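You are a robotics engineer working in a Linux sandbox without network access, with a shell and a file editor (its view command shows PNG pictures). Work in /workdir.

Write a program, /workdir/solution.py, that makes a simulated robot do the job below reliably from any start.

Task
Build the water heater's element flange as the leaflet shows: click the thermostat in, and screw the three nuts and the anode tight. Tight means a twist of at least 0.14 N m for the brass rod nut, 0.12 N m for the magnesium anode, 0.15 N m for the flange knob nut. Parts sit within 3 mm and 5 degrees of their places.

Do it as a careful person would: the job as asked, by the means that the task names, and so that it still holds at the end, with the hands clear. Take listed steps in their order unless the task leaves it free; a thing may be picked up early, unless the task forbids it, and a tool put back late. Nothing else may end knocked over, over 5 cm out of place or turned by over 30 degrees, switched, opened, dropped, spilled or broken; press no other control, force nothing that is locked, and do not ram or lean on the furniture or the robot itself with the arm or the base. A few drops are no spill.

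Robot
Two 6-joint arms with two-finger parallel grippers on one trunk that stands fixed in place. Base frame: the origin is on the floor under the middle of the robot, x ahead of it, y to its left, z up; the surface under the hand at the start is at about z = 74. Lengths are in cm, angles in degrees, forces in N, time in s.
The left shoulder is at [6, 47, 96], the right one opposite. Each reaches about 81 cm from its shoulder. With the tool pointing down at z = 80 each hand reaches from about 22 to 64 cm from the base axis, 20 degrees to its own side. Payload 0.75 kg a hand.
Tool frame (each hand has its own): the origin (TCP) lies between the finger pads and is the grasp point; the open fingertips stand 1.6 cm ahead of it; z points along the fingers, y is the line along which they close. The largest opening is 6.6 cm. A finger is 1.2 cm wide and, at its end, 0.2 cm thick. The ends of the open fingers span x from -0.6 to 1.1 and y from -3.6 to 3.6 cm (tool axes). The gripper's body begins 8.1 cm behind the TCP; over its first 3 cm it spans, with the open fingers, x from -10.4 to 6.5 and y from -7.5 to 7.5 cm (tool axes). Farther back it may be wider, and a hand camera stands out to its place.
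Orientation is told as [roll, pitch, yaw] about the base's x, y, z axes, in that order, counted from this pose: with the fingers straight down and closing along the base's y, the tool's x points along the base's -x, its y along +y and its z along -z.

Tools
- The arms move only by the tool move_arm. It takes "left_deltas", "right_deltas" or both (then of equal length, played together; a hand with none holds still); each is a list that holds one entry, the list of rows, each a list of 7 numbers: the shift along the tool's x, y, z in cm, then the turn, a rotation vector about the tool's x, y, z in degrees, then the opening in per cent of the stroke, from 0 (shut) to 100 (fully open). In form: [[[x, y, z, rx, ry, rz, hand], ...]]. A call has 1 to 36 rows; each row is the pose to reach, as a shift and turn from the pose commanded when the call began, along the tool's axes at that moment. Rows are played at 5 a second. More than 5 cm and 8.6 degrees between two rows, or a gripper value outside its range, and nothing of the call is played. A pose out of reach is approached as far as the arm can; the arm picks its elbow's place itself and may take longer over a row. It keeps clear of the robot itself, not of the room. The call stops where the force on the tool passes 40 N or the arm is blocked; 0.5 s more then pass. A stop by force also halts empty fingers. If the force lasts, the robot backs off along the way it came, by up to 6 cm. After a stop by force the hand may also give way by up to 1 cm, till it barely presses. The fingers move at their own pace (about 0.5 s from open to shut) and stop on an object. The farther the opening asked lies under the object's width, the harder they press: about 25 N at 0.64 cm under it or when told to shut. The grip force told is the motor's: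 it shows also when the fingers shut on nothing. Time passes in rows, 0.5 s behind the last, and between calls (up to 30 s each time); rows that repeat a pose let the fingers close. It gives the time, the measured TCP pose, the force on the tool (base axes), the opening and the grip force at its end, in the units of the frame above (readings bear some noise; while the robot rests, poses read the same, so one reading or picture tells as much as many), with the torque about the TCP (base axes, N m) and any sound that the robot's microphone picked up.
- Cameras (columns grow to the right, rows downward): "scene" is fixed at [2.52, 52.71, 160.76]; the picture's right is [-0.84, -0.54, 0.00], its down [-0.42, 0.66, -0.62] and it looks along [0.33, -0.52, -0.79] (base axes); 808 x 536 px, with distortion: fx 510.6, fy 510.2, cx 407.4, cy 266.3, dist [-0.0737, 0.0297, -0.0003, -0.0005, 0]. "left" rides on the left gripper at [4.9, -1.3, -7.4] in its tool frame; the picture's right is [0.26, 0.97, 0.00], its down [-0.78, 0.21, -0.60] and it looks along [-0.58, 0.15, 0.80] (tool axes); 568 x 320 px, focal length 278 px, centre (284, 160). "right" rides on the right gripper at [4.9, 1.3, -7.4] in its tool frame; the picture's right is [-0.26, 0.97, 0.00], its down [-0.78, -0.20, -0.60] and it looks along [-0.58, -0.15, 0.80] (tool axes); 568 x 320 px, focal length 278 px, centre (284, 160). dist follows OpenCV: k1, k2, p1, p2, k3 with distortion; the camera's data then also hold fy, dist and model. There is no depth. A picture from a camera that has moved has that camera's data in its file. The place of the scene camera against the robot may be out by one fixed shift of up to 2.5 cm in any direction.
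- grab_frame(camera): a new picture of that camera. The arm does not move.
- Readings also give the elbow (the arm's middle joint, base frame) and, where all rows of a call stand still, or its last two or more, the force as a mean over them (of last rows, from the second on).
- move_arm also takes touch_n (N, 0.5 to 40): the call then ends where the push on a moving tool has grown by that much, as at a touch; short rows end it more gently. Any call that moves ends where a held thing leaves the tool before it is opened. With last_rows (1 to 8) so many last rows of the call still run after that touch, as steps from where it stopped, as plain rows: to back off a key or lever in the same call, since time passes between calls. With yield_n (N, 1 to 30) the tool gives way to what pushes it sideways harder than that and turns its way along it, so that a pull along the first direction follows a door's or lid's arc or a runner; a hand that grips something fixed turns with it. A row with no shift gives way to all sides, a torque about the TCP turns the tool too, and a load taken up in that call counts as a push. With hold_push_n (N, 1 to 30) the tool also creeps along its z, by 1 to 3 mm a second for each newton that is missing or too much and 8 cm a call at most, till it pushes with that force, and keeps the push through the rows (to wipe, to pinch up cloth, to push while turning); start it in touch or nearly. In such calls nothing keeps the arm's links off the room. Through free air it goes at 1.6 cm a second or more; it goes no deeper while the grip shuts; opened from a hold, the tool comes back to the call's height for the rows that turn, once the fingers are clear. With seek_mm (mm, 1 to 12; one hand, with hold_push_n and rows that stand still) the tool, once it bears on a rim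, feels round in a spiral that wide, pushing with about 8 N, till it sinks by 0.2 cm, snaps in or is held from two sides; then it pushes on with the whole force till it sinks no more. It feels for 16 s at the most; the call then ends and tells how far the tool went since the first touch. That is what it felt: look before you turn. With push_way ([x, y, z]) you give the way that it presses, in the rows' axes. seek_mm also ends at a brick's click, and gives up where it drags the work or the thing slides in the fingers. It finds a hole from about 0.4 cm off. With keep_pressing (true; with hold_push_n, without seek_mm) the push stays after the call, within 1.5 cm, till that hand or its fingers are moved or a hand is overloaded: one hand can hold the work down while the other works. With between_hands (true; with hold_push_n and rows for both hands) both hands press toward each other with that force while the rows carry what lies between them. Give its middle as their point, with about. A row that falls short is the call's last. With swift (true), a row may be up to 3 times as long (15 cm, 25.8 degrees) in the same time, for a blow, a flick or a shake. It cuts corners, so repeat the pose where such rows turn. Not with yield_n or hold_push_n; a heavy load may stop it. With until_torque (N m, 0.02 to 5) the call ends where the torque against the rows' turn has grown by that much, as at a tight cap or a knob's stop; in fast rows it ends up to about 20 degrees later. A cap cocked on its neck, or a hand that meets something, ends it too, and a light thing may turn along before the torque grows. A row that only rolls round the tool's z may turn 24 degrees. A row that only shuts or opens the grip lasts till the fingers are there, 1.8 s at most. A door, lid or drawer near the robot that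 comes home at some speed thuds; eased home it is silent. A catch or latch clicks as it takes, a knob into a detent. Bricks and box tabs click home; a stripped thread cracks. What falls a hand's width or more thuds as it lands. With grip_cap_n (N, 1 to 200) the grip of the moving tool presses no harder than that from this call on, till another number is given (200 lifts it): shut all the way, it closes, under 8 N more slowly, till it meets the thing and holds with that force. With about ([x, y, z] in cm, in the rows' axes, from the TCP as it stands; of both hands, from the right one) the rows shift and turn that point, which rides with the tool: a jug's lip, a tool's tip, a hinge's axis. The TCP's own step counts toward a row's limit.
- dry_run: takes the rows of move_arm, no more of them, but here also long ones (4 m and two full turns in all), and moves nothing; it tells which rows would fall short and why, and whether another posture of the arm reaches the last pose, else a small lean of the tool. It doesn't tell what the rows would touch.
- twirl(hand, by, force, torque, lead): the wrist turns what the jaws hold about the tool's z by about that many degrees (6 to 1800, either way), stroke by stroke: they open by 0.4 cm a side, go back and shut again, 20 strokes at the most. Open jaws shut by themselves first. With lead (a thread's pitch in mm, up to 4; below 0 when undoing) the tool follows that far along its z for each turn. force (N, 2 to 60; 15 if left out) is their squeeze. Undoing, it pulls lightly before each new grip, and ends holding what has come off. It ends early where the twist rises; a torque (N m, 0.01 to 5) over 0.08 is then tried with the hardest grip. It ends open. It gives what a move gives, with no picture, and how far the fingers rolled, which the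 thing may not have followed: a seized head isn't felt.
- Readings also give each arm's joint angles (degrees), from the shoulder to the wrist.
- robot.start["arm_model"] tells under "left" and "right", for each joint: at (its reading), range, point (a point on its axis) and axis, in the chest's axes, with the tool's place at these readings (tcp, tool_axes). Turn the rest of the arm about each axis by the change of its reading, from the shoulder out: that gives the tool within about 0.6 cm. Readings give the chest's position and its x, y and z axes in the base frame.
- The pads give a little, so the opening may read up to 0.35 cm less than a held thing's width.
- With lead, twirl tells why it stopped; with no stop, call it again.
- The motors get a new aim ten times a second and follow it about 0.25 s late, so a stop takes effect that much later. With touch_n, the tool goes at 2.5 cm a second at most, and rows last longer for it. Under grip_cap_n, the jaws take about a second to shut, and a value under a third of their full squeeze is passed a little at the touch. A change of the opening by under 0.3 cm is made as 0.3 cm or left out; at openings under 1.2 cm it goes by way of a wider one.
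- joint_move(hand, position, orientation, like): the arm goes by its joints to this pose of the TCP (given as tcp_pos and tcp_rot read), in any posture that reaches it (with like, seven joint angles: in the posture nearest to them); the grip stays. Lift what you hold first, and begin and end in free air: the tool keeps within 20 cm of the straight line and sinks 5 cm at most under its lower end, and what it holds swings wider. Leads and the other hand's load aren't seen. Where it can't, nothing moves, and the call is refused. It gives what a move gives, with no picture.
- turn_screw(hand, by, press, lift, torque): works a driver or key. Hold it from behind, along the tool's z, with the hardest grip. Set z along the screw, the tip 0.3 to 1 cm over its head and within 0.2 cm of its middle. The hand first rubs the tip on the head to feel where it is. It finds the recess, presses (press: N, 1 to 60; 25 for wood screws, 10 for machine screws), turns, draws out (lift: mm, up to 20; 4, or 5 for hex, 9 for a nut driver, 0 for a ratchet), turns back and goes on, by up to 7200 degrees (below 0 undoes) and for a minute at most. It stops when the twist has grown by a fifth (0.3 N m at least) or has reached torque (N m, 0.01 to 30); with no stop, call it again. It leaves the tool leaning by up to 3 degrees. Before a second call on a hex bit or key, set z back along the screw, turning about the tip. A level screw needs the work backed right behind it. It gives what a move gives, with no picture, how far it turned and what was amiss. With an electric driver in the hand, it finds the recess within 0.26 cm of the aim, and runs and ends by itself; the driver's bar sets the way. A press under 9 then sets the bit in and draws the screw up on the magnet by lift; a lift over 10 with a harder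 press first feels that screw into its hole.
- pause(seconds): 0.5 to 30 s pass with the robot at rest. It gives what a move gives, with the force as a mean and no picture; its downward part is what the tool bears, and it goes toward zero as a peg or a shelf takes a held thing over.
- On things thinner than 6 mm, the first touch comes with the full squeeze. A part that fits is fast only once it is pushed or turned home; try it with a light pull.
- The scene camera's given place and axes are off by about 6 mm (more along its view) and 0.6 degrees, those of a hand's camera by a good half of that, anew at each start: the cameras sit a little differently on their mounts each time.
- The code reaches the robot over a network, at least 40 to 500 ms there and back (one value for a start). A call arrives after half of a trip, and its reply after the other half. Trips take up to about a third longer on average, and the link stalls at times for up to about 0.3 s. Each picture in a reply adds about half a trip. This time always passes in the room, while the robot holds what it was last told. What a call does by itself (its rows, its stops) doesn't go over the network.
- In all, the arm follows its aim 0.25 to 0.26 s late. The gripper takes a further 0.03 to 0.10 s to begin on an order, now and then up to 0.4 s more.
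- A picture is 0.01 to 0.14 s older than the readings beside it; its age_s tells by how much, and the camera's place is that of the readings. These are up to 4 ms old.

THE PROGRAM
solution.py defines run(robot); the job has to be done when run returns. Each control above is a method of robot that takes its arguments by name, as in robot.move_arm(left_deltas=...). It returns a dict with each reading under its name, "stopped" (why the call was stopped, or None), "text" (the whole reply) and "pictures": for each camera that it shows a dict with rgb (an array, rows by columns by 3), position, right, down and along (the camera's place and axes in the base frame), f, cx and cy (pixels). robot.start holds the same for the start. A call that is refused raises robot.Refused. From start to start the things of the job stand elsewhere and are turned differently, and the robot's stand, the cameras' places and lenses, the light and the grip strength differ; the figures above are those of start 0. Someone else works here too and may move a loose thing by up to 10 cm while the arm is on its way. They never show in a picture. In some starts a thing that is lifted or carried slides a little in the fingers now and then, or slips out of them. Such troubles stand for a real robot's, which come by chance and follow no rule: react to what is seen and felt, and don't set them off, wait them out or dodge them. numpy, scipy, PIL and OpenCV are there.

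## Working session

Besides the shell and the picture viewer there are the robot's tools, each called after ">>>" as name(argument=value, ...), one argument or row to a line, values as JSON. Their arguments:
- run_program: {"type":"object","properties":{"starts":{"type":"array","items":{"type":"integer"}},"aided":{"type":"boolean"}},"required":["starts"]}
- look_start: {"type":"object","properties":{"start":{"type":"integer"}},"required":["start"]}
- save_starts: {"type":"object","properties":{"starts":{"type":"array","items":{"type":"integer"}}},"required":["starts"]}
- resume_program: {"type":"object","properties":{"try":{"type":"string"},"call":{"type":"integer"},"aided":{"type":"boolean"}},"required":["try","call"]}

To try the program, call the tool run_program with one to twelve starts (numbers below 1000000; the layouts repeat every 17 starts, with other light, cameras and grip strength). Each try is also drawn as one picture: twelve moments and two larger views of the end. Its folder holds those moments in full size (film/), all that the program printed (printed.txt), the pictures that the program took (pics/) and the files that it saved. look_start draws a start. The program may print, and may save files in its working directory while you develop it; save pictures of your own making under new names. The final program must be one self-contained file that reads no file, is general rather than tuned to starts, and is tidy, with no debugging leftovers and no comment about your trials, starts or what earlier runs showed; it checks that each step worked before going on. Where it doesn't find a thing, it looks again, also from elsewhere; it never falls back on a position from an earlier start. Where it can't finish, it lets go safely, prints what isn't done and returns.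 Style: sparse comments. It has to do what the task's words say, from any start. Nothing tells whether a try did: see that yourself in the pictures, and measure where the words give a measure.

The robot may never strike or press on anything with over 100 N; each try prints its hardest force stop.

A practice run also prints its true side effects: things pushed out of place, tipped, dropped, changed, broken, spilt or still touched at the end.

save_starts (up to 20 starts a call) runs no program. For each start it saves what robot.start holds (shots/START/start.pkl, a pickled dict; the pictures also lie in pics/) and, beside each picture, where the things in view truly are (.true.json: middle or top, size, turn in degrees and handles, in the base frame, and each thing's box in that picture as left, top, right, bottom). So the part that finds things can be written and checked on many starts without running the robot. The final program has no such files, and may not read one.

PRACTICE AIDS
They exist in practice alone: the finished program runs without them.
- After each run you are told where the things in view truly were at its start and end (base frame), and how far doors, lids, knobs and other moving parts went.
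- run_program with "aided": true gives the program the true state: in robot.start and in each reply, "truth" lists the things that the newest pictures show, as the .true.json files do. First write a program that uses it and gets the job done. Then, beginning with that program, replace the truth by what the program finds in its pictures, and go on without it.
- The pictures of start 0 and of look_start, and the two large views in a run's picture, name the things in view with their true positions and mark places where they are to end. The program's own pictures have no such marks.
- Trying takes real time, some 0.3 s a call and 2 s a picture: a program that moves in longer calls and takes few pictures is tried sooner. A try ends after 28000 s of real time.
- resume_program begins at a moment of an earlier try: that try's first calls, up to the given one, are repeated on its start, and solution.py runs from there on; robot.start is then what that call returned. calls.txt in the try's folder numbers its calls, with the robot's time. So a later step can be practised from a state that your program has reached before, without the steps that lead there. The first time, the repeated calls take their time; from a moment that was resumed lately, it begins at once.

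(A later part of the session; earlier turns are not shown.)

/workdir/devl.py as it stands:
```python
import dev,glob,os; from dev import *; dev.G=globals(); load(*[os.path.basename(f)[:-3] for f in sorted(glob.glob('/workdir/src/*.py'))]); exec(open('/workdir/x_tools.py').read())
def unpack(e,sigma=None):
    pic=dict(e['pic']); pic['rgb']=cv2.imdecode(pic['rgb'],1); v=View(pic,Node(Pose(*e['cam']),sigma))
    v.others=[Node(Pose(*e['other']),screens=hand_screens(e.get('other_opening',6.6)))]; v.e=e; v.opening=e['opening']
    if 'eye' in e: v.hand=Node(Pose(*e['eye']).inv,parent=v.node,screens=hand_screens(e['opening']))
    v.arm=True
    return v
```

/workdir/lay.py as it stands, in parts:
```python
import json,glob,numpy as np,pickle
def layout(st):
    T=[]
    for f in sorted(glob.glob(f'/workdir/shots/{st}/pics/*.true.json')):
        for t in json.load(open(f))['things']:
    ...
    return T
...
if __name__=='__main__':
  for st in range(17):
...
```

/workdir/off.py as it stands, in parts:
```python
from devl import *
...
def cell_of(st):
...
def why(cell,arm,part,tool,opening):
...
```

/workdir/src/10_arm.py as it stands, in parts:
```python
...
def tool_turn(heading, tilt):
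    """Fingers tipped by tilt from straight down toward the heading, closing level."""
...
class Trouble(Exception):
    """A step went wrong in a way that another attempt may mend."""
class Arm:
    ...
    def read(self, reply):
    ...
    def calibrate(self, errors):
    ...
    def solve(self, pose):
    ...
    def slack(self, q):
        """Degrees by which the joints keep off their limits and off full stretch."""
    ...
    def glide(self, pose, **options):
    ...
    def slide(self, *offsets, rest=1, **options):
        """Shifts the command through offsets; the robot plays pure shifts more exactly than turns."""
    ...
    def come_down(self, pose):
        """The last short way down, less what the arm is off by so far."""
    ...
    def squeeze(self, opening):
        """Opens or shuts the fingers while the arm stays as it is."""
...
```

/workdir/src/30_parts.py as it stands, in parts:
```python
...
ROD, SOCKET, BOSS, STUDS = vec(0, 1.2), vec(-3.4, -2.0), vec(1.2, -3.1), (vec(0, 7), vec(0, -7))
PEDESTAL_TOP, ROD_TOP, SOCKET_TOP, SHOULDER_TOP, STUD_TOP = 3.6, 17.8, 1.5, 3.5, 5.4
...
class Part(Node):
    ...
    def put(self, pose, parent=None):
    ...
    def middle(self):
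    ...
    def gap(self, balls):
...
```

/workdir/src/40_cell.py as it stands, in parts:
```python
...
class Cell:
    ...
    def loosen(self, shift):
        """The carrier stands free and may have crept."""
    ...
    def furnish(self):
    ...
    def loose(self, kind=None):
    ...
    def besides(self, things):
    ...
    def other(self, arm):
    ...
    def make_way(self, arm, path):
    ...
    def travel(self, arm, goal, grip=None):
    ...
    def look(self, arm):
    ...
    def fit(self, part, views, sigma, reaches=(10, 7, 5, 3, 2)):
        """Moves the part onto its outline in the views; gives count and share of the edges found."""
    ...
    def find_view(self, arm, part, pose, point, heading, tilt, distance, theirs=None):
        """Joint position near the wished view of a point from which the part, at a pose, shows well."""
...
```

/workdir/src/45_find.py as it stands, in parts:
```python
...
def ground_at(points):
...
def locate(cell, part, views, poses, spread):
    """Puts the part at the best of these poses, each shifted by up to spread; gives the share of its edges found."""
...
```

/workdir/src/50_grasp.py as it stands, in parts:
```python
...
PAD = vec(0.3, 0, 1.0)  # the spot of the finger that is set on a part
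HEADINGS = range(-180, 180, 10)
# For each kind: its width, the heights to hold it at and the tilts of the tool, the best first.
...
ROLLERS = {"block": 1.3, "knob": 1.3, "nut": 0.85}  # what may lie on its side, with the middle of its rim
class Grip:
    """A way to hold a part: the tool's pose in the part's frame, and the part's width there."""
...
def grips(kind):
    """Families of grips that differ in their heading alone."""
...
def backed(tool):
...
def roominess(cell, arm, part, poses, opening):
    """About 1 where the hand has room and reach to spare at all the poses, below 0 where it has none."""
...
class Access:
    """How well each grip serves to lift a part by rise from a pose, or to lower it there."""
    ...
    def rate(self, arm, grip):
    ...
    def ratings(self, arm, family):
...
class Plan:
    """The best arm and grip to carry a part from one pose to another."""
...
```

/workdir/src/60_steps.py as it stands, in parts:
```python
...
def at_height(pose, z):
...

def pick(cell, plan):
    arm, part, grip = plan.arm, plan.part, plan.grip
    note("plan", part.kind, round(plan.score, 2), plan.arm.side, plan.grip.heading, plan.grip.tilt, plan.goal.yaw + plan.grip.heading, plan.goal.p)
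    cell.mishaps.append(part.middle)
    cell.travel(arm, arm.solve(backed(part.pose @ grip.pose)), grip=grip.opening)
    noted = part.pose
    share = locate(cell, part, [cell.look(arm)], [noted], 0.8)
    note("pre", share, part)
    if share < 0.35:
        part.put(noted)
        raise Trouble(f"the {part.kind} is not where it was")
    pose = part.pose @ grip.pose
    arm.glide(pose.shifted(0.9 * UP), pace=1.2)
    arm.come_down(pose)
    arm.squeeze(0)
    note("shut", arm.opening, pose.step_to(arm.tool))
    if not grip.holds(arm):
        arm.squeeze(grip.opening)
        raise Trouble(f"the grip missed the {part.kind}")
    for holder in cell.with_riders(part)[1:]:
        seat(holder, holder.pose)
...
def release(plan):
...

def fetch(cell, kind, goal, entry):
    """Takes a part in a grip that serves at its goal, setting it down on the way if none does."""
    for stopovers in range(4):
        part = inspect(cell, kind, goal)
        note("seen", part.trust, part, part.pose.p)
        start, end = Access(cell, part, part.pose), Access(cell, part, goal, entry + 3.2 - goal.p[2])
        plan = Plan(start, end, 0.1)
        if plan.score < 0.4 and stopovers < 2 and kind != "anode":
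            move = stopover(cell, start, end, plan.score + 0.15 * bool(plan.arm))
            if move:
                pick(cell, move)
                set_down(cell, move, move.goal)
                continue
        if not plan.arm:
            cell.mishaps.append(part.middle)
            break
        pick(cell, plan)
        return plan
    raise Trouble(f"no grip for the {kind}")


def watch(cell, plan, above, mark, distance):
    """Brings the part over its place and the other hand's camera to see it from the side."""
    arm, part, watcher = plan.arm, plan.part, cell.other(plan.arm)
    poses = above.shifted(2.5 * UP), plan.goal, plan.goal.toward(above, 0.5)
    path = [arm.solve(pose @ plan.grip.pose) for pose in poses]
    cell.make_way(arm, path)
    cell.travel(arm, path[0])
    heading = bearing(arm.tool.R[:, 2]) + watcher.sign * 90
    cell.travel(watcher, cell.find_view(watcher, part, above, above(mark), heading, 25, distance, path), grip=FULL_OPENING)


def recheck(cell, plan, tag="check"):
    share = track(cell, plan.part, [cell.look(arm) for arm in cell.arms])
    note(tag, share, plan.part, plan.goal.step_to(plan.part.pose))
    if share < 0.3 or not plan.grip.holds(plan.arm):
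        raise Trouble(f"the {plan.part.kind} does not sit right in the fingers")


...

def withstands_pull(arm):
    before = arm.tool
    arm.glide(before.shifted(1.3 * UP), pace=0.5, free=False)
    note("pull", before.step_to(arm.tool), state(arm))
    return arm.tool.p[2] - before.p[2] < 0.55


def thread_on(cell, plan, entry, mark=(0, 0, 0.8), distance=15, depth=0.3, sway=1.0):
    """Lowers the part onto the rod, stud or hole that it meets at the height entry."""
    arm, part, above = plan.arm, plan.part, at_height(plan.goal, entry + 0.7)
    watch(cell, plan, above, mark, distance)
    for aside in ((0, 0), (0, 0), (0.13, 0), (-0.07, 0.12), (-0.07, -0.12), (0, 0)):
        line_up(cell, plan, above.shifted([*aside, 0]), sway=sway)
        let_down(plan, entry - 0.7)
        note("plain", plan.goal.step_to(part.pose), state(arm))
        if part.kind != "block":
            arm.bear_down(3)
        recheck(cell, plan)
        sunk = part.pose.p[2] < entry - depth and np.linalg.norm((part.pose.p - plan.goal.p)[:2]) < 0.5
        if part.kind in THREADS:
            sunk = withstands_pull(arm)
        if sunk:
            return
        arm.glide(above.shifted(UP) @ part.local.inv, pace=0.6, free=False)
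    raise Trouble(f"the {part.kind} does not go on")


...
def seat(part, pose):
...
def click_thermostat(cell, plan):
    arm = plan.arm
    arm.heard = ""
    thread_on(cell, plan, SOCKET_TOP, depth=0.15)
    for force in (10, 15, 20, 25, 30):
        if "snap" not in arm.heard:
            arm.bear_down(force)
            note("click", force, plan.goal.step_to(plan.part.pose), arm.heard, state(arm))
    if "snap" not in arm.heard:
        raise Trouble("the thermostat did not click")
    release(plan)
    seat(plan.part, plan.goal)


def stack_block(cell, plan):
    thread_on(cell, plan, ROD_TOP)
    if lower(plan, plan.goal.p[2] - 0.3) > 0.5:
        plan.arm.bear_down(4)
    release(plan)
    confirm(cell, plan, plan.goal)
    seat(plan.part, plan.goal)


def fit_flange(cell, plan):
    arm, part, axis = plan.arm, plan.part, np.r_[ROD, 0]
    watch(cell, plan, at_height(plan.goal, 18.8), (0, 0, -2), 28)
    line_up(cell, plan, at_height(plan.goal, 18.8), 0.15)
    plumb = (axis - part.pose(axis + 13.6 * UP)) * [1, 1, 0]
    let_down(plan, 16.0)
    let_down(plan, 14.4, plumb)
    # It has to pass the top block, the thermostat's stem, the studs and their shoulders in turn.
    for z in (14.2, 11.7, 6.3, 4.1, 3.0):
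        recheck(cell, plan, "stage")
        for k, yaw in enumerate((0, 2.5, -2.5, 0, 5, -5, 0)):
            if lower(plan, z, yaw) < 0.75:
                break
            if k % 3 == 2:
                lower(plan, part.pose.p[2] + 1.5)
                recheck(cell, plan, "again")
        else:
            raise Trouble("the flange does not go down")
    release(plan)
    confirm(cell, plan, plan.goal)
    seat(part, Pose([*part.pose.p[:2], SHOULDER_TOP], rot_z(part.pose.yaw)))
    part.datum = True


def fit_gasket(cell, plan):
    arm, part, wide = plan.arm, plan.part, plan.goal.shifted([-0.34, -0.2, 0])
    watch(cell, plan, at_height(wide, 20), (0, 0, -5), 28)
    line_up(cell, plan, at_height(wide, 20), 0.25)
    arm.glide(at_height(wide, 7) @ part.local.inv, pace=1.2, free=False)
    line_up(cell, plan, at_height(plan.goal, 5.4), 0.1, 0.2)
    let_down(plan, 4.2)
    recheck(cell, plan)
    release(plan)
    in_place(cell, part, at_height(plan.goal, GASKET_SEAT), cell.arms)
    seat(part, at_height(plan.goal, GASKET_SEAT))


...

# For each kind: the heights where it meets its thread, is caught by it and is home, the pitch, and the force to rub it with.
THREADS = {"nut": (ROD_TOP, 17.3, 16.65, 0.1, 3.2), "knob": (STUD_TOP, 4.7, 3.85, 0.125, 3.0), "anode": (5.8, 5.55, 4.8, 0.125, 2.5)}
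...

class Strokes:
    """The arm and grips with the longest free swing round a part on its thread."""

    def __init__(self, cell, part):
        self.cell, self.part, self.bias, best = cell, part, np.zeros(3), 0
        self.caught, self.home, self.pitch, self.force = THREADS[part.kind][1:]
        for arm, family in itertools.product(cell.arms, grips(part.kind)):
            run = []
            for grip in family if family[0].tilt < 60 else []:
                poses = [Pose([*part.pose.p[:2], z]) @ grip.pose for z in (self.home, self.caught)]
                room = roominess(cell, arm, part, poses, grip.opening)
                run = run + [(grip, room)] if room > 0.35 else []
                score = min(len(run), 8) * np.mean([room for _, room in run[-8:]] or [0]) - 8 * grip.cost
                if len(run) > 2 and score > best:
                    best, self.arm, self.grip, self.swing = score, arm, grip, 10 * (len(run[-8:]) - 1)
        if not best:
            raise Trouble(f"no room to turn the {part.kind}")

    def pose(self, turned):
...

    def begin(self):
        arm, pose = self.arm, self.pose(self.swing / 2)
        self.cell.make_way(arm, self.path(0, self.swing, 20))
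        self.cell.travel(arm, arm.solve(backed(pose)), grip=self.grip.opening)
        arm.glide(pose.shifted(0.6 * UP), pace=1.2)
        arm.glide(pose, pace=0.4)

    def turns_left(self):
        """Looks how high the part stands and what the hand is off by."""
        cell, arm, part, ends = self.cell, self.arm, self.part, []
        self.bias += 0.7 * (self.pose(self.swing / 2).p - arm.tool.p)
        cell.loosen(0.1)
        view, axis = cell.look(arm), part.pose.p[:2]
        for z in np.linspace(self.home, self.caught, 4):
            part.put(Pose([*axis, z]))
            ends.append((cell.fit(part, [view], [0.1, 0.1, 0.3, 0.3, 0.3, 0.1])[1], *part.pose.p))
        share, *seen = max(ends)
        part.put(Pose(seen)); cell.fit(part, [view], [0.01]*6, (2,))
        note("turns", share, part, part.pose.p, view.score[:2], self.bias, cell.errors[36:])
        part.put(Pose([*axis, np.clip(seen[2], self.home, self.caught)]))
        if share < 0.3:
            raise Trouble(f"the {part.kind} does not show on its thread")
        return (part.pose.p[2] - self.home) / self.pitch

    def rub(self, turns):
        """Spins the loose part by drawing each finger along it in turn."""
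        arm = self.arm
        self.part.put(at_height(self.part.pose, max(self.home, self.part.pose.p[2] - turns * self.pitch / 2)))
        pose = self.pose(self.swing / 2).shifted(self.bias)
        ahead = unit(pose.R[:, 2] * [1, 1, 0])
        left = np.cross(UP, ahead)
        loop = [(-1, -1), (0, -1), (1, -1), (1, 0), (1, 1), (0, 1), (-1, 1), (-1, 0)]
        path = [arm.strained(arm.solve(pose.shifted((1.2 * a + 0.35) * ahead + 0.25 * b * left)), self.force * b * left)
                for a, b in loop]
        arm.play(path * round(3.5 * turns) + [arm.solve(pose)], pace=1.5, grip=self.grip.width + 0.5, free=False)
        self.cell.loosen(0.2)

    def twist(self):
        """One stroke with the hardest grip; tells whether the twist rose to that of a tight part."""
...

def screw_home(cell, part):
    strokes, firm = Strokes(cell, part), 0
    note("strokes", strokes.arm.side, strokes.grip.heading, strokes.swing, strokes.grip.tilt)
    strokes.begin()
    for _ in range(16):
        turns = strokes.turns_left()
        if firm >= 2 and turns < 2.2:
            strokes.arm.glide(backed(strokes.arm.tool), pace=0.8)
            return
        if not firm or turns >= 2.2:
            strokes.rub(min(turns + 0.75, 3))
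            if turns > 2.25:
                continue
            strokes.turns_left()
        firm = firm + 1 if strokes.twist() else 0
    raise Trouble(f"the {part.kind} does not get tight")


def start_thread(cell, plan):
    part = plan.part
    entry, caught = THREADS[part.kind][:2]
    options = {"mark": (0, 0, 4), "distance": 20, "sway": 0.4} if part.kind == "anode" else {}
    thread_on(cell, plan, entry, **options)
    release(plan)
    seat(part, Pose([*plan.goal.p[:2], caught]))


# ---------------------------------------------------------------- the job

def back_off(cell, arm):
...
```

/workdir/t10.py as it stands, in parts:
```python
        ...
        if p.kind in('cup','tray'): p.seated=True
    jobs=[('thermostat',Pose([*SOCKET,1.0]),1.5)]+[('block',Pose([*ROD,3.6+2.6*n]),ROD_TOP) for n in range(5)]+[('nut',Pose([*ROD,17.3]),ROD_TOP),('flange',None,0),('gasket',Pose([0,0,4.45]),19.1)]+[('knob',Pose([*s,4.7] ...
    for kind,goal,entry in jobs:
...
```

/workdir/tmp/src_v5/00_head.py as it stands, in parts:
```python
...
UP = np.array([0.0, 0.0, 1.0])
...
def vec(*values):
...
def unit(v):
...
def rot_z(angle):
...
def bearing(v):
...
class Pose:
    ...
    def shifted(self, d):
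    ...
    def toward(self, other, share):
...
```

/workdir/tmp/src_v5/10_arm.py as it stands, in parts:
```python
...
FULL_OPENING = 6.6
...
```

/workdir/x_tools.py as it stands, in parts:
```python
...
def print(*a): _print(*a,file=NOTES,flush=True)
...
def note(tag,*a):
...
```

```bash
cd /workdir; cat > t11.py <<'EOF'
from off import *
st,kind,x,y=int(sys.argv[1]),sys.argv[2],float(sys.argv[3]),float(sys.argv[4])
cell=cell_of(st); cell.leaflet_span=[-22,30]; cell.furnish()
part=min(cell.loose(kind),key=lambda p:np.linalg.norm(p.middle[:2]-[x,y])); print(part.pose.p)
order=['thermostat','block','nut','flange','gasket','knob','anode']
for p in cell.loose():
    if p.kind=='flange' and order.index(kind)>3: seat(p,Pose([0,0,3.5]))
    elif p.kind in order[:order.index(kind)]: cell.parts.remove(p)
if kind in('nut',):
    for k in range(5): b=Part('block',Pose([*ROD,3.6+2.6*k])); b.seated=True; cell.parts.append(b)
start=Access(cell,part,part.pose); rows=[]
for arm in cell.arms:
    for fam in grips(kind):
        r=start.ratings(arm,fam)
        for i in np.argsort(-r)[:2]: rows.append((r[i],arm,fam[i]))
for r,arm,g in sorted(rows,key=lambda r:-r[0])[:8]:
    print('%.2f'%r,arm.side,g.tilt,g.heading,'%.2f'%g.cost,*[str(why(cell,arm,part,t,g.opening)).replace('np.float64','').replace('array','') for t in (part.pose@g.pose,backed(part.pose@g.pose))])
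EOF
python t11.py 3 knob 12 -35; python t11.py 1 nut 12 1;  python t11.py 9 knob 12 -3
```

```text
[ 11.7 -34.9  -0. ]
-1.00 left 42 -180 0.00 (([  46.,   81.,   11.,   40.,  103., -108.]), -17, [('flange', (-0.92), 'arm')]) (([  45.,   79.,   11.,   40.,  105., -108.]), -17, [('flange', (-1.0), 'arm')])
-1.00 left 42 -170 0.00 (([  45.,   81.,   11.,   41.,   97., -101.]), -17, [('flange', (-1.23), 'arm')]) (([  44.,   79.,   11.,   41.,   99., -100.]), -17, [('flange', (-1.19), 'arm')])
-1.00 right 42 -180 0.00 (([ 15.,  82.,  11.,  -6., 129., 171.]), -17, [('anode', (-3.23), 'arm'), ('cup', (-0.06), [5.8, 1.5, -8.6])]) (([ 16.,  79.,  11.,  -6., 132., 171.]), -17, [('anode', (-2.92), [-0.3, 0.0, -14.5])])
-1.00 right 42 -170 0.00 (([ 17.,  82.,  11., -12., 128., 161.]), -17, [('anode', (-2.26), [-0.3, 0.0, -12.0]), ('cup', (-0.08), [5.8, 1.5, -8.6])]) (([ 18.,  79.,  11., -13., 130., 161.]), -17, [('anode', (-1.86), [-0.3, 0.0, -12.0])])
-1.03 left 34 -180 0.03 (([  47.,   80.,   11.,   32.,  101., -108.]), -17, [('flange', (0.18), 'arm')]) (([  46.,   78.,   11.,   32.,  103., -108.]), -17, [('flange', (0.58), 'arm')])
-1.03 left 34 -170 0.03 (([  47.,   80.,   11.,   33.,   95., -100.]), -17, [('flange', (-0.09), 'arm')]) (([  46.,   78.,   11.,   33.,   98., -100.]), -17, [('flange', (0.4), 'arm')])
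-1.03 right 34 -180 0.03 (([ 15.,  80.,  11.,  -5., 122., 172.]), -17, [('room', (1.15), [0.7, 2.2, 1.6]), ('anode', (-3.57), [-0.3, 0.0, -12.0]), ('cup', (0.9), [1.8, 3.5, -4.5])]) (([ 15.,  77.,  11.,  -5., 125., 172.]), -17, [('anode', (-3.39), [-0.3, 0.0, -12.0])])
-1.03 right 34 -170 0.03 (([ 17.,  80.,  11., -10., 121., 162.]), -17, [('room', (1.14), [0.7, 2.2, 1.6]), ('anode', (-2.76), [-0.3, 0.0, -12.0]), ('cup', (0.29), [1.5, 3.4, -3.4])]) (([ 17.,  77.,  11., -10., 124., 162.]), -17, [('anode', (-2.34), [-0.3, 0.0, -12.0])])
[12.5  0.9 -0. ]
0.38 left 48 -80 0.06 (([ 31.,  66.,  49.,  50.,  33., -70.]), 4, [('room', (0.31), [0.7, 2.1, 1.6])]) (([ 30.,  57.,  61.,  55.,  33., -76.]), 13, [])
0.36 left 40 -80 0.00 (([ 32.,  69.,  39.,  32.,  42., -52.]), 1, [('room', (0.3), [0.7, 2.1, 1.6]), ('block', (1.1), [-1.0, -6.4, -9.3])]) (([ 31.,  59.,  51.,  35.,  40., -56.]), 10, [])
0.03 left 55 -80 0.09 (([ 30.,  65.,  55.,  71.,  30., -91.]), 5, [('room', (0.34), [0.7, 2.1, 1.6]), ('carrier', (0.49), [5.8, -1.5, -8.6])]) (([ 28.,  56.,  67.,  76.,  31., -98.]), 13, [])
-0.35 left 40 -70 0.00 (([ 34.,  65.,  46.,  25.,  33., -39.]), 4, [('room', (0.3), [0.7, 2.1, 1.6]), ('block', (-0.0), [1.0, -6.4, -9.3]), ('block', (0.01), [1.0, -6.4, -9.3]), ('block', (0.88), [-1.0, -6.4, -9.3])]) (([ 34.,  56.,  58.,  28.,  31., -42.]), 14, [('block', (0.68), [1.0, -6.4, -9.3]), ('block', (0.05), [-1.0, -6.4, -9.3]), ('block', (0.18), [-1.0, -6.4, -9.3])])
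-0.42 left 48 -70 0.06 (([ 34.,  62.,  56.,  47.,  23., -61.]), 7, [('room', (0.31), [0.7, 2.1, 1.6]), ('carrier', (1.09), [5.8, -1.5, -8.6]), ('block', (0.57), [1.0, -6.4, -9.3]), ('block', (0.04), [-1.0, -6.4, -9.3]), ('block', (0.02), [-1.0, -6.4, -9.3])]) (([ 33.,  54.,  68.,  54.,  22., -68.]), 13, [('block', (0.69), [-1.0, -6.4, -9.3]), ('block', (0.56), [-1.0, -6.4, -9.3])])
-0.77 left 55 -70 0.09 (([ 33.,  62.,  62.,  79.,  19., -93.]), 8, [('room', (0.34), [0.7, 2.1, 1.6]), ('carrier', (-0.23), [5.8, -1.5, -8.6]), ('block', (0.34), [1.0, -6.4, -9.3]), ('block', (0.02), [-1.0, -6.4, -9.3]), ('block', (0.17), [-1.0, -6.4, -9.3])]) (([  32.,   53.,   74.,   88.,   20., -103.]), 11, [])
-1.00 right 40 -180 0.00 (([  38.,   81.,   11.,   19.,  124., -150.]), -17, [('flange', (-2.64), [1.0, 6.4, -9.3])]) (([  38.,   79.,   11.,   19.,  126., -150.]), -17, [('flange', (-3.2), [1.0, 6.4, -9.3])])
-1.00 right 40 -170 0.00 (([  40.,   81.,   11.,   12.,  126., -160.]), -17, [('flange', (-2.67), [1.0, 6.4, -9.3])]) (([  39.,   79.,   11.,   13.,  128., -160.]), -17, [('flange', (-3.08), [1.0, 6.4, -9.3])])
[11.6 -3.  -0. ]
0.37 right 34 10 0.09 (([ 38.,  63.,  46.,  26.,  45., -48.]), 7, [('flange', (0.29), [1.0, 2.9, -1.5])]) (([ 37.,  55.,  55.,  27.,  45., -50.]), 15, [])
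0.15 right 57 20 0.15 (([  32.,   63.,   58.,   74.,   42., -102.]), 7, [('room', (0.67), [-1.0, -6.4, -9.3]), ('flange', (0.71), [-0.2, 2.9, -1.5])]) (([  30.,   56.,   68.,   75.,   43., -105.]), 14, [('room', (1.14), [-1.0, -6.4, -9.3])])
0.13 right 50 20 0.06 (([ 33.,  63.,  54.,  60.,  42., -88.]), 6, [('room', (0.54), [-1.0, -6.4, -9.3]), ('flange', (0.57), [-0.8, 2.9, -1.5])]) (([ 31.,  56.,  63.,  61.,  43., -92.]), 14, [('room', (1.1), [1.0, -6.4, -9.3])])
0.07 right 50 20 0.12 (([ 33.,  63.,  55.,  59.,  42., -88.]), 7, [('room', (0.54), [-1.0, -6.4, -9.3]), ('flange', (0.69), [-0.2, 2.9, -1.5])]) (([ 31.,  55.,  64.,  61.,  43., -91.]), 14, [('room', (1.12), [1.0, -6.4, -9.3])])
0.04 right 42 20 0.00 (([ 35.,  64.,  48.,  43.,  46., -72.]), 5, [('room', (0.39), [-1.0, -6.4, -9.3]), ('flange', (0.54), [-0.2, 2.9, -1.5])]) (([ 33.,  57.,  57.,  45.,  46., -75.]), 13, [])
-0.01 right 42 10 0.06 (([ 37.,  60.,  56.,  42.,  35., -64.]), 10, [('flange', (0.17), [1.2, 3.2, -2.4])]) (([ 35.,  52.,  65.,  44.,  35., -67.]), 18, [])
-0.02 right 42 20 0.06 (([ 35.,  64.,  48.,  43.,  46., -72.]), 6, [('room', (0.39), [-1.0, -6.4, -9.3]), ('flange', (0.69), [0.4, 2.9, -1.5])]) (([ 33.,  56.,  57.,  44.,  46., -75.]), 13, [])
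-0.11 right 24 0 0.18 (([ 41.,  69.,  29.,  10.,  59., -24.]), 0, [('flange', (0.13), [1.0, 2.9, -1.5])]) (([ 40.,  60.,  40.,  10.,  58., -25.]), 9, [])
```

```bash
cd /workdir; cat > t12.py <<'EOF'
from off import *
st,kind,x,y=int(sys.argv[1]),sys.argv[2],float(sys.argv[3]),float(sys.argv[4])
cell=cell_of(st); cell.leaflet_span=[-22,30]; cell.furnish()
part=min(cell.loose(kind),key=lambda p:np.linalg.norm(p.middle[:2]-[x,y])); print(part.pose.p)
order=['thermostat','block','nut','flange','gasket','knob','anode']
for p in cell.loose():
    if p.kind=='flange' and order.index(kind)>3: seat(p,Pose([0,0,3.5]))
    elif p.kind in order[:order.index(kind)]: cell.parts.remove(p)
start=Access(cell,part,part.pose); rows=[]
for arm in cell.arms:
  for h in range(-180,180,5):
    for tilt in range(10,70,4):
      for height in (1.7,2.2):
        g=Grip(h,tilt,vec(0,0,height),2.55,0)
        if arm.slack(arm.solve(part.pose@g.pose))>0: rows.append((start.rate(arm,g),arm,g,height))
print(len(rows))
for r,arm,g,hh in sorted(rows,key=lambda r:-r[0])[:6]:
    print('%.2f'%r,arm.side,g.tilt,g.heading,hh,*[str(why(cell,arm,part,t,g.opening)).replace('np.float64','').replace('array','') for t in (part.pose@g.pose,backed(part.pose@g.pose))])
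EOF
python t12.py 3 knob 12 -35
```

```text
[ 11.7 -34.9  -0. ]
848
-1.00 right 18 -85 1.7 (([ 20.,  69.,  29., -18.,  80.,  86.]), 0, [('room', (0.88), [0.7, 2.2, 1.6]), ('anode', (-1.9), [-2.3, -4.4, -9.6]), ('cup', (-1.21), [1.0, -2.9, -1.5])]) (([ 21.,  66.,  28., -18.,  84.,  85.]), 0, [('anode', (-1.56), [-2.3, -4.4, -9.6]), ('cup', (0.52), [0.7, -2.2, 1.6])])
-1.00 right 18 -85 2.2 (([ 20.,  69.,  29., -18.,  80.,  85.]), 1, [('anode', (-1.9), [-2.3, -4.4, -9.6]), ('cup', (-0.98), [0.9, -2.7, -0.7])]) (([ 21.,  66.,  28., -18.,  85.,  85.]), 0, [('anode', (-1.56), [-2.3, -4.4, -9.6]), ('cup', (1.02), [0.7, -2.2, 1.6])])
-1.00 right 50 -15 1.7 (([  16.,   45.,   94., -140.,   11.,  146.]), 2, [('room', (0.87), [0.7, 2.2, 1.6]), ('anode', (-2.05), [-7.4, -0.9, -11.9]), ('cup', (-0.42), [1.8, -3.5, -4.5])]) (([  17.,   38.,  102., -140.,   12.,  146.]), 3, [('anode', (-0.13), [-9.3, -0.9, -11.0]), ('cup', (-0.16), [0.8, -2.4, 0.6])])
-1.00 right 50 -15 2.2 (([  16.,   45.,   94., -138.,   11.,  144.]), 2, [('anode', (-2.05), [-7.4, -0.9, -11.9]), ('cup', (-0.41), [1.5, -3.4, -3.4])]) (([  17.,   37.,  102., -137.,   11.,  144.]), 2, [('anode', (0.37), [-9.3, -0.9, -11.0]), ('cup', (0.18), [0.8, -2.3, 1.1])])
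-1.00 right 50 -5 1.7 (([  13.,   45.,   94.,  160.,   10., -163.]), 1, [('room', (0.87), [0.7, 2.2, 1.6]), ('anode', (-1.86), [-7.4, 0.9, -11.9]), ('cup', (-0.23), [1.8, 3.5, -4.5])]) (([  12.,   37.,  102.,  160.,   10., -163.]), 1, [('anode', (-0.13), [-9.3, 0.9, -11.0]), ('cup', (-0.07), [0.8, 2.4, 0.6])])
-1.00 right 50 -5 2.2 (([  13.,   44.,   94.,  159.,    9., -162.]), 0, [('anode', (-1.86), [-7.4, 0.9, -11.9]), ('cup', (-0.22), [1.8, 3.5, -4.5])]) (([  12.,   37.,  102.,  159.,    9., -162.]), 0, [('anode', (0.37), [-9.3, 0.9, -11.0]), ('cup', (0.27), [0.8, 2.3, 1.1])])
```

View /workdir/runs/028_start54/pics/000_scene.png

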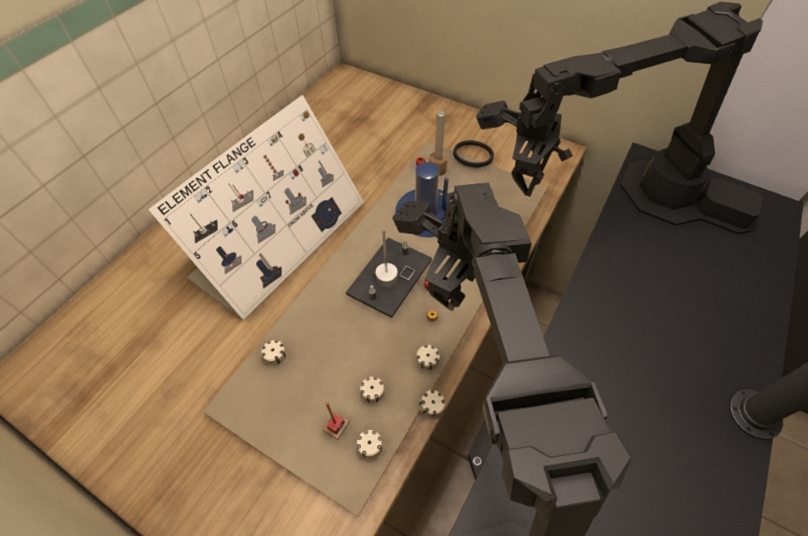

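```bash
cd /workdir; cat >> t12.py <<'EOF'
print()
arm=cell.arms[1]
for h in (50,65,80,95,110,-50,-65,-80):
  for tilt in (42,54):
    g=Grip(h,tilt,vec(0,0,2.2),2.55,0); print(h,tilt,'%.2f'%start.rate(arm,g),*[str(why(cell,arm,part,t,3.3)).replace('np.float64','').replace('array','') for t in (part.pose@g.pose,)])
EOF
python t12.py 3 knob 12 -35 | tail -16
```

```text
50 42 -4.21 (([  2.,  58.,  61.,  49.,  57., -97.]), 12, [('anode', (-1.23), [-1.9, 3.2, -5.6]), ('cup', (-1.15), [0.4, 2.6, -1.5])])
50 54 -4.64 (([  -1.,   60.,   64.,   65.,   59., -111.]), 10, [('anode', (-0.89), [-1.2, 3.0, -3.4]), ('cup', (-1.28), [1.5, 3.0, -3.4])])
65 42 -4.35 (([   1.,   67.,   41.,   44.,   74., -100.]), 2, [('anode', (-0.33), [-1.2, 3.0, -3.4]), ('cup', (-0.96), [0.4, 2.6, -1.5])])
65 54 -1.00 (([  -2.,   71.,   40.,   56.,   77., -107.]), -1, [('anode', (0.08), [-1.2, 3.0, -3.4]), ('cup', (-0.96), [-0.2, 2.6, -1.5])])
80 42 -1.00 (([   1.,   82.,   11.,   41.,   95., -100.]), -17, [('anode', (-0.84), [-0.8, 2.6, -1.5]), ('cup', (-1.15), [1.0, 2.6, -1.5])])
80 54 -1.00 (([  -2.,   85.,   11.,   52.,   98., -103.]), -17, [('anode', (-1.38), [-0.6, 2.4, -0.7]), ('cup', (-1.2), [1.0, 2.6, -1.5])])
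95 42 -1.00 (([   2.,   81.,   11.,   39.,  104., -111.]), -17, [('anode', (-1.73), [-9.3, 0.9, -11.0]), ('cup', (-0.81), [0.8, 2.0, 0.6])])
95 54 -1.00 (([  -0.,   84.,   11.,   49.,  108., -111.]), -17, [('anode', (-0.27), [0.9, -2.4, -0.7]), ('cup', (-1.07), [1.0, -2.6, -1.5])])
110 42 -1.00 (([   4.,   81.,   11.,   35.,  112., -122.]), -17, [('anode', (-1.25), [-7.4, -0.9, -11.9]), ('cup', (-1.0), [0.1, -2.4, -0.7])])
110 54 -1.00 (([   2.,   84.,   11.,   44.,  118., -121.]), -17, [('anode', (-1.86), [-1.9, -3.2, -5.6]), ('cup', (-1.05), [1.0, -2.6, -1.5])])
-50 42 -5.13 (([ 24.,  51.,  74., -55.,  40.,  91.]), 19, [('anode', (-2.02), [-0.6, -3.2, -5.6]), ('cup', (-1.06), [0.4, -2.6, -1.5])])
-50 54 -4.85 (([ 27.,  52.,  80., -79.,  42., 115.]), 17, [('anode', (-1.83), [0.6, -3.0, -3.4]), ('cup', (-1.27), [1.8, -3.1, -4.5])])
-65 42 -4.29 (([ 26.,  57.,  62., -49.,  55.,  96.]), 13, [('anode', (-1.39), [-1.9, -3.2, -5.6]), ('cup', (-1.15), [0.4, -2.6, -1.5])])
-65 54 -4.45 (([ 29.,  59.,  65., -66.,  58., 111.]), 11, [('anode', (-1.02), [-1.2, -3.0, -3.4]), ('cup', (-1.51), [1.5, -3.0, -3.4])])
-80 42 -4.59 (([ 27.,  66.,  43., -44.,  73., 100.]), 3, [('anode', (-0.47), [-1.6, -3.1, -4.5]), ('cup', (-1.06), [0.4, -2.6, -1.5])])
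-80 54 -4.66 (([ 30.,  69.,  43., -57.,  76., 107.]), 0, [('anode', (-0.1), [-1.2, -3.0, -3.4]), ('cup', (-1.06), [-0.2, -2.6, -1.5])])
```

```bash
cd /workdir; python - <<'EOF'
def sub(f,a,b,n=1):
    s=open(f).read(); assert s.count(a)>=1,(f,a); open(f,'w').write(s.replace(a,b) if n==0 else s.replace(a,b,n))
def between(f,a,b,new):
    s=open(f).read(); i=s.index(a); j=s.index(b,i); open(f,'w').write(s[:i]+new+s[j:])
F='src/60_steps.py'
between(F,'def watch(','def recheck(','''def watch(cell, arm, path, part, pose, below, distance):
    """Takes an arm to the start of a path, and the other hand's camera to see the part from the side."""
    watcher = cell.other(arm)
    cell.make_way(arm, path)
    cell.travel(arm, path[0])
    heading = bearing(arm.tool.R[:, 2]) + watcher.sign * 90
    cell.travel(watcher, cell.find_view(watcher, part, pose, pose.p - below * UP, heading, 25, distance, path), grip=FULL_OPENING)


def bring_over(cell, plan, above, below, distance):
    path = [plan.arm.solve(pose @ plan.grip.pose) for pose in (above.shifted(2.5 * UP), plan.goal, plan.goal.toward(above, 0.5))]
    watch(cell, plan.arm, path, plan.part, above, below, distance)


''')
between(F,'def withstands_pull(','def thread_on(','')
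sub(F,'def thread_on(cell, plan, entry, mark=(0, 0, 0.8), distance=15, depth=0.3, sway=1.0):','def thread_on(cell, plan, entry, depth, below=-0.8, distance=15, sway=1.0):')
sub(F,'    watch(cell, plan, above, mark, distance)\n','    bring_over(cell, plan, above, below, distance)\n')
between(F,'        sunk = part.pose.p[2] < entry - depth','            return\n','''        if part.pose.p[2] < entry - depth and np.linalg.norm((part.pose.p - plan.goal.p)[:2]) < 0.5:
''')
sub(F,'thread_on(cell, plan, SOCKET_TOP, depth=0.15)','thread_on(cell, plan, SOCKET_TOP, 0.15)')
sub(F,'thread_on(cell, plan, ROD_TOP)','thread_on(cell, plan, ROD_TOP, 0.3)')
sub(F,'watch(cell, plan, at_height(plan.goal, 18.8), (0, 0, -2), 28)','bring_over(cell, plan, at_height(plan.goal, 18.8), 2, 28)')
sub(F,'watch(cell, plan, at_height(wide, 20), (0, 0, -5), 28)','bring_over(cell, plan, at_height(wide, 20), 5, 28)')
between(F,'# For each kind: the heights where it meets','class Strokes','''# For each kind: the heights where it meets its thread and is caught by it, the pitch, and the force to rub it with.
THREADS = {"nut": (ROD_TOP, 17.17, 0.1, 3.2), "knob": (5.3, 4.57, 0.125, 3.0), "anode": (5.95, 5.45, 0.125, 2.5)}
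TURNS, TIGHT = 6, 0.22


''')
sub(F,'''        self.caught, self.home, self.pitch, self.force = THREADS[part.kind][1:]
''','''        self.caught, self.pitch, self.force = THREADS[part.kind][1:]
        self.home, self.axis = self.caught - TURNS * self.pitch, part.pose.p[:2]
''')
between(F,'    def begin(self):','    def rub(self','''    def begin(self):
        arm, part, pose = self.arm, self.part, self.pose(self.swing / 2)
        watch(self.cell, arm, [arm.solve(backed(pose))] + self.path(0, self.swing, 20), part, part.pose, part.pose.p[2] / 3, 24)
        arm.squeeze(self.grip.opening)
        self.turns_left()
        pose = self.pose(self.swing / 2)
        arm.glide(pose.shifted(0.6 * UP), pace=1.2)
        arm.glide(pose, pace=0.4)

    def turns_left(self):
        """Looks where the part stands now, and tells from its height how many turns it has to go."""
        cell, part, ends = self.cell, self.part, []
        cell.loosen(0.1)
        views = [cell.look(cell.other(self.arm)), cell.look(self.arm)]
        for axis, z in itertools.product((self.axis, part.pose.p[:2]), np.linspace(self.home, self.caught, 3)):
            part.put(Pose([*axis, z]))
            ends.append((cell.fit(part, views, [0.15, 0.15, 0.3, 0.3, 0.3, 0.1])[1], *part.pose.p))
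        share, *seen = max(ends)
        part.put(Pose(seen)); cell.fit(part, views, [0.01]*6, (2,))
        note("turns", share, part, part.pose.p, *[v.score[:2] for v in views], self.bias, cell.errors[36:])
        if share < 0.3 or np.linalg.norm(seen[:2] - self.axis) > 0.8 or seen[2] > self.caught + 0.4:
            part.put(Pose([*self.axis, self.caught]))
            raise Trouble(f"the {part.kind} does not show on its thread")
        part.put(Pose(seen))
        return (seen[2] - self.home) / self.pitch

    def correct(self):
        self.bias += 0.7 * (self.pose(self.swing / 2).p - self.arm.tool.p)

''')
between(F,'def screw_home(','# ---------------------------------------------------------------- the job','''def screw_home(cell, part):
    strokes, firm = Strokes(cell, part), 0
    note("strokes", strokes.arm.side, strokes.grip.heading, strokes.swing, strokes.grip.tilt)
    strokes.begin()
    for _ in range(16):
        strokes.correct()
        turns = strokes.turns_left()
        if firm >= 2 and turns < 2.2:
            strokes.arm.glide(backed(strokes.arm.tool), pace=0.8)
            return
        if not firm or turns >= 2.2:
            strokes.rub(np.clip(turns + 0.5, 0.9, 3))
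            if turns > 2.5:
                continue
            strokes.correct()
            strokes.turns_left()
        firm = firm + 1 if strokes.twist() else 0
    raise Trouble(f"the {part.kind} does not get tight")


def start_thread(cell, plan):
    entry, caught = THREADS[plan.part.kind][:2]
    options = {"below": -4, "distance": 20, "sway": 0.4} if plan.part.kind == "anode" else {}
    thread_on(cell, plan, entry, entry - caught - 0.26, **options)
    release(plan)
    seat(plan.part, Pose([*plan.goal.p[:2], caught]))


''')
sub(F,'''def fetch(cell, kind, goal, entry):''','''def shove(cell, part, arm, pose, way):
    """Slides a part along the board in the crook of the fingertips."""
    note("shove", arm.side, way)
    cell.mishaps.append(part.middle)
    cell.travel(arm, arm.solve(backed(part.pose @ pose)), grip=CROOK)
    sight(cell, part, arm)
    start = part.pose @ pose
    arm.glide(start.shifted(0.9 * UP), pace=1.2)
    arm.come_down(start)
    arm.slide(*np.linspace(0 * way, way, 14)[1:])
    part.put(part.pose.shifted(way - 0.6 * unit(way)))
    arm.glide(backed(arm.tool), pace=0.8, free=False)
    cell.mishaps.pop()


def fetch(cell, kind, goal, entry):''')
between(F,'''    noted = part.pose
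''','''    pose = part.pose @ grip.pose
''','''    sight(cell, part, arm)
''')
sub(F,'def pick(cell, plan):','''def sight(cell, part, arm):
    """A last look at a loose part before the hand goes to it."""
    noted = part.pose
    share = locate(cell, part, [cell.look(arm)], [noted], 0.8)
    note("pre", share, part)
    if share < 0.35:
        part.put(noted)
        raise Trouble(f"the {part.kind} is not where it was")


def pick(cell, plan):''')
sub(F,'''        if not plan.arm:
            cell.mishaps.append(part.middle)
            break
        pick(cell, plan)
        return plan
''','''        if plan.arm:
            pick(cell, plan)
            return plan
        push = kind in ROLLERS and best_push(cell, part)
        if not push:
            cell.mishaps.append(part.middle)
            break
        shove(cell, part, *push)
''')
sub(F,'for stopovers in range(4):','for stopovers in range(6):')
sub(F,'stopovers < 2 and','stopovers < 4 and')
open('src/50_grasp.py','a').write('''

def best_push(cell, part):
    """The arm, tool pose on the part and shift that slide it out of a corner to where it can be gripped, or None."""
    best, least = None, 0.1
    for arm, heading, tilt in itertools.product(cell.arms, HEADINGS, (36, 44, 52)):
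        ahead, R = rot_z(heading)[:, 0], tool_turn(heading, tilt)
        tool = Pose(part.middle * [1, 1, 0] + ground_at(part.middle) * UP + 0.45 * UP - (part.radius + 0.5) * ahead - R @ FINGERTIP, R)
        for way in (3.5 * ahead, 5 * ahead):
            goal = part.pose.shifted(way - 0.6 * ahead)
            room = roominess(cell, arm, part, [backed(tool), tool, tool.shifted(way / 2), tool.shifted(way)], CROOK)
            balls = part.balls(goal.shifted(0.3 * UP))
            if room > least and np.ptp(ground_at(np.r_[balls[:, :3], [part.middle]])) == 0 \\
                    and min(other.gap(balls).min() for other in cell.besides([part])) > 0.8:
                access = Access(cell, part, goal)
                score = min(room, max(access.ratings(a, family).max() for a in cell.arms for family in grips(part.kind)[:6]))
                if score > least:
                    best, least = (arm, part.pose.inv @ tool, way), score
    return best
''')
sub('src/50_grasp.py','HEADINGS = range','FINGERTIP, CROOK = vec(0.3, 0, 1.7), 1.2\nHEADINGS = range')
sub('src/50_grasp.py','0.45 * UP - (part.radius + 0.5)','0.8 * UP - (part.radius + 0.6)')
EOF
cat > t13.py <<'EOF'
from off import *
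st,kind,x,y=3,'knob',12,-35
for seed in range(4):
  rng=np.random.default_rng(seed)
  cell=cell_of(st); cell.leaflet_span=[-22,30]; cell.furnish()
  if seed: cell.errors[18:24]=rng.normal(0,1,6)*cell.arms[0].spread[:6]; cell.calibrate(cell.errors)
  part=min(cell.loose(kind),key=lambda p:np.linalg.norm(p.middle[:2]-[x,y]))
  for p in cell.loose():
    if p.kind=='flange': seat(p,Pose([0,0,3.5]))
    elif p.kind in('thermostat','block','nut','gasket'): cell.parts.remove(p)
  t=time.time(); r=best_push(cell,part); print(r and (r[0].side,r[1].p,r[1].lean,r[2],r[0].solve(part.pose@r[1])),time.time()-t)
  if r:
    part.put(part.pose.shifted(r[2]-0.6*unit(r[2]))); goal=Pose([*STUDS[1],4.57])
    start,end=Access(cell,part,part.pose),Access(cell,part,goal,4); p=Plan(start,end,0.1); print(p.score,p.arm and (p.grip.heading,p.grip.tilt))
EOF
python t13.py
```

```text
None 0.2303316593170166
None 0.2421588897705078
None 0.23229575157165527
None 0.22902894020080566
```

```bash
cd /workdir; cat > t14.py <<'EOF'
from off import *
cell=cell_of(3); cell.leaflet_span=[-22,30]; cell.furnish(); kind='knob'
part=min(cell.loose(kind),key=lambda p:np.linalg.norm(p.middle[:2]-[12,-35]))
for p in cell.loose():
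    if p.kind=='flange': seat(p,Pose([0,0,3.5]))
    elif p.kind in('thermostat','block','nut','gasket'): cell.parts.remove(p)
arm=cell.arms[1]
for heading in (-80,-70,-60,-50,50,60,70):
  for tilt in (36,52):
    ahead,R=rot_z(heading)[:,0],tool_turn(heading,tilt)
    tool=Pose(part.middle*[1,1,0]+0.8*UP-(part.radius+0.6)*ahead-R@FINGERTIP,R)
    f=lambda t:str(why(cell,arm,part,t,CROOK)[1:]).replace('np.float64','').replace('array','')
    print(heading,tilt,f(tool),f(tool.shifted(3.5*ahead)))
EOF
python t14.py
```

```text
-80 36 (-17, [('room', (0.64), [0.7, 0.7, 1.6]), ('anode', (-1.04), [-9.3, -0.9, -11.0]), ('cup', (-0.97), [-0.5, -1.1, 0.0])]) (-17, [('room', (0.6), [0.7, 0.7, 1.6]), ('anode', (-1.33), [-1.6, -2.1, -4.5]), ('cup', (-1.28), [1.2, -1.8, -2.4])])
-80 52 (-17, [('room', (0.9), [0.7, 0.7, 1.6]), ('anode', (-0.72), [-0.1, -0.7, 1.6]), ('cup', (-0.88), [0.2, -1.1, 0.0])]) (-17, [('room', (0.79), [0.7, 0.7, 1.6]), ('anode', (-1.52), [0.4, -1.5, -1.5]), ('cup', (-1.37), [0.6, -2.0, -3.4])])
-70 36 (-17, [('room', (0.54), [0.7, 0.7, 1.6]), ('anode', (0.99), [-9.3, -0.9, -11.0]), ('cup', (0.44), [-0.8, -1.5, -1.5])]) (-17, [('room', (0.52), [0.7, 0.7, 1.6]), ('anode', (0.0), [-2.3, -4.4, -9.6]), ('cup', (-0.49), [0.6, -2.0, -3.4])])
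-70 52 (-17, [('room', (0.58), [0.7, 0.7, 1.6]), ('cup', (-0.02), [-0.4, -1.0, 0.6])]) (-17, [('room', (0.52), [0.7, 0.7, 1.6]), ('anode', (-0.04), [-1.2, -2.0, -3.4]), ('cup', (-1.1), [-0.2, -1.8, -2.4])])
-60 36 (3, [('room', (0.51), [0.7, 0.7, 1.6]), ('cup', (0.28), [-1.0, -1.8, -2.4])]) (2, [('room', (0.51), [0.7, 0.7, 1.6]), ('anode', (-0.79), [-2.3, -4.4, -9.6]), ('cup', (-0.6), [0.6, -2.0, -3.4])])
-60 52 (-3, [('room', (0.41), [0.7, 0.7, 1.6]), ('cup', (0.83), [-0.8, -1.5, -1.5])]) (-3, [('room', (0.41), [0.7, 0.7, 1.6]), ('anode', (0.56), [-1.6, -2.1, -4.5]), ('cup', (-0.64), [-0.3, -2.0, -3.4])])
-50 36 (10, [('room', (0.51), [0.7, 0.7, 1.6]), ('anode', (0.77), [-1.2, -2.0, -3.4]), ('cup', (-0.28), [-1.0, -1.8, -2.4])]) (8, [('room', (0.51), [0.7, 0.7, 1.6]), ('anode', (-1.58), [-2.3, -4.4, -9.6]), ('cup', (-1.02), [1.5, -2.0, -3.4])])
-50 52 (7, [('room', (0.41), [0.7, 0.7, 1.6]), ('cup', (0.14), [-0.8, -1.5, -1.5])]) (5, [('room', (0.41), [0.7, -0.7, 1.6]), ('anode', (0.04), [-1.9, -2.2, -5.6]), ('cup', (-1.02), [-0.3, -2.0, -3.4])])
50 36 (22, [('room', (0.51), [0.7, 0.7, 1.6]), ('anode', (-1.28), [-1.9, 2.2, -5.6]), ('cup', (-1.26), [1.2, 1.8, -2.4])]) (17, [('room', (0.51), [0.7, 0.7, 1.6]), ('anode', (-2.39), [-1.0, 2.7, -9.3]), ('cup', (-1.23), [1.5, 2.0, -3.4])])
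50 52 (20, [('room', (0.41), [0.7, -0.7, 1.6]), ('anode', (-0.62), [-1.0, 1.8, -2.4]), ('cup', (-1.41), [0.5, 1.8, -2.4])]) (17, [('room', (0.41), [0.7, 0.7, 1.6]), ('anode', (-1.41), [-0.6, 2.2, -5.6]), ('cup', (-1.42), [2.0, 2.2, -5.6])])
60 36 (18, [('room', (0.51), [0.7, 0.7, 1.6]), ('anode', (-0.47), [-1.6, 2.1, -4.5]), ('cup', (-1.1), [0.5, 1.8, -2.4])]) (15, [('room', (0.51), [0.7, 0.7, 1.6]), ('anode', (-1.62), [-1.0, 2.7, -9.3]), ('cup', (-1.23), [1.5, 2.0, -3.4])])
60 52 (17, [('room', (0.41), [0.7, 0.7, 1.6]), ('anode', (0.19), [-1.0, 1.8, -2.4]), ('cup', (-1.01), [-0.8, 1.5, -1.5])]) (14, [('room', (0.41), [0.7, 0.7, 1.6]), ('anode', (-0.8), [-0.6, 2.2, -5.6]), ('cup', (-1.51), [1.8, 2.1, -4.5])])
70 36 (14, [('room', (0.51), [0.7, 0.7, 1.6]), ('anode', (0.3), [-1.2, 2.0, -3.4]), ('cup', (-0.61), [-0.2, 1.8, -2.4])]) (11, [('room', (0.51), [0.7, 0.7, 1.6]), ('anode', (-1.88), [-2.3, 4.4, -9.6]), ('cup', (-1.23), [1.5, 2.0, -3.4])])
70 52 (12, [('room', (0.41), [0.7, 0.7, 1.6]), ('anode', (0.99), [-1.0, 1.8, -2.4]), ('cup', (-0.36), [-1.0, 1.8, -2.4])]) (10, [('room', (0.41), [0.7, 0.7, 1.6]), ('anode', (-0.3), [-1.9, 2.2, -5.6]), ('cup', (-1.29), [0.6, 2.0, -3.4])])
```

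```bash
cd /workdir; cat > t14.py <<'EOF'
from off import *
cell=cell_of(3); cell.leaflet_span=[-22,30]; cell.furnish(); kind='knob'
part=min(cell.loose(kind),key=lambda p:np.linalg.norm(p.middle[:2]-[12,-35]))
for p in cell.loose():
    if p.kind=='flange': seat(p,Pose([0,0,3.5]))
    elif p.kind in('thermostat','block','nut','gasket'): cell.parts.remove(p)
arm=cell.arms[1]; rows=[]
for heading in range(-90,120,5):
  for tilt in (20,28,36,44,52):
   for op in (0,1.0):
    for veer in (-50,-25,25,50):
     for L in (2.5,3.5):
      ahead,R=rot_z(heading)[:,0],tool_turn(heading,tilt); d=rot_z(heading+veer)[:,0]
      if op and abs(veer)>30: continue
      tool=Pose(part.middle*[1,1,0]+0.8*UP-(part.radius+0.5)*(ahead if op else d)-R@FINGERTIP,R)
      r=roominess(cell,arm,part,[backed(tool),tool,tool.shifted(L/2*d),tool.shifted(L*d)],op)
      if r>-0.99: rows.append((round(r,2),heading,tilt,op,veer,L,round(arm.slack(arm.solve(tool.shifted(L*d))))))
for r in sorted(rows)[::-1][:14]: print(r)
print('grips after a move')
p0=part.pose
for a in (-70,-50,-30,0,30,50,70):
    out=[]
    for L in (1,2,3,4):
        acc=Access(cell,part,p0.shifted(L*rot_z(a)[:,0])); out.append(max(acc.ratings(arm,f).max() for f in grips('knob')[:12]))
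    print(a,np.round(out,2))
EOF
python t14.py
```

```text
(np.float64(0.29), 80, 52, 1.0, -25, 2.5, 1)
(np.float64(0.09), -55, 44, 1.0, 25, 2.5, 1)
(np.float64(-0.08), -50, 52, 1.0, 25, 3.5, 2)
(np.float64(-0.11), 80, 44, 1.0, -25, 3.5, 1)
(np.float64(-0.11), 80, 44, 1.0, -25, 2.5, 3)
(np.float64(-0.13), 85, 44, 0, -25, 2.5, 2)
(np.float64(-0.18), -50, 52, 1.0, 25, 2.5, 3)
(np.float64(-0.2), 80, 52, 0, -25, 3.5, 2)
(np.float64(-0.22), -55, 52, 0, 25, 2.5, 1)
(np.float64(-0.3), 75, 52, 1.0, -25, 3.5, 4)
(np.float64(-0.34), -55, 36, 1.0, 25, 2.5, 2)
(np.float64(-0.34), -60, 36, 0, 25, 2.5, 1)
(np.float64(-0.35), 75, 52, 1.0, -25, 2.5, 5)
(np.float64(-0.38), 80, 52, 0, -25, 2.5, 3)
grips after a move
-70 [-1.   -1.    0.38  0.74]
-50 [-1.   -0.22  0.53  0.66]
-30 [-1.    0.23  0.47  0.51]
0 [-0.97 -0.52  0.05  0.2 ]
30 [-0.87 -0.03  0.2   0.32]
50 [-1.   -0.14  0.36  0.42]
70 [-1.   -0.63  0.42  0.57]
```

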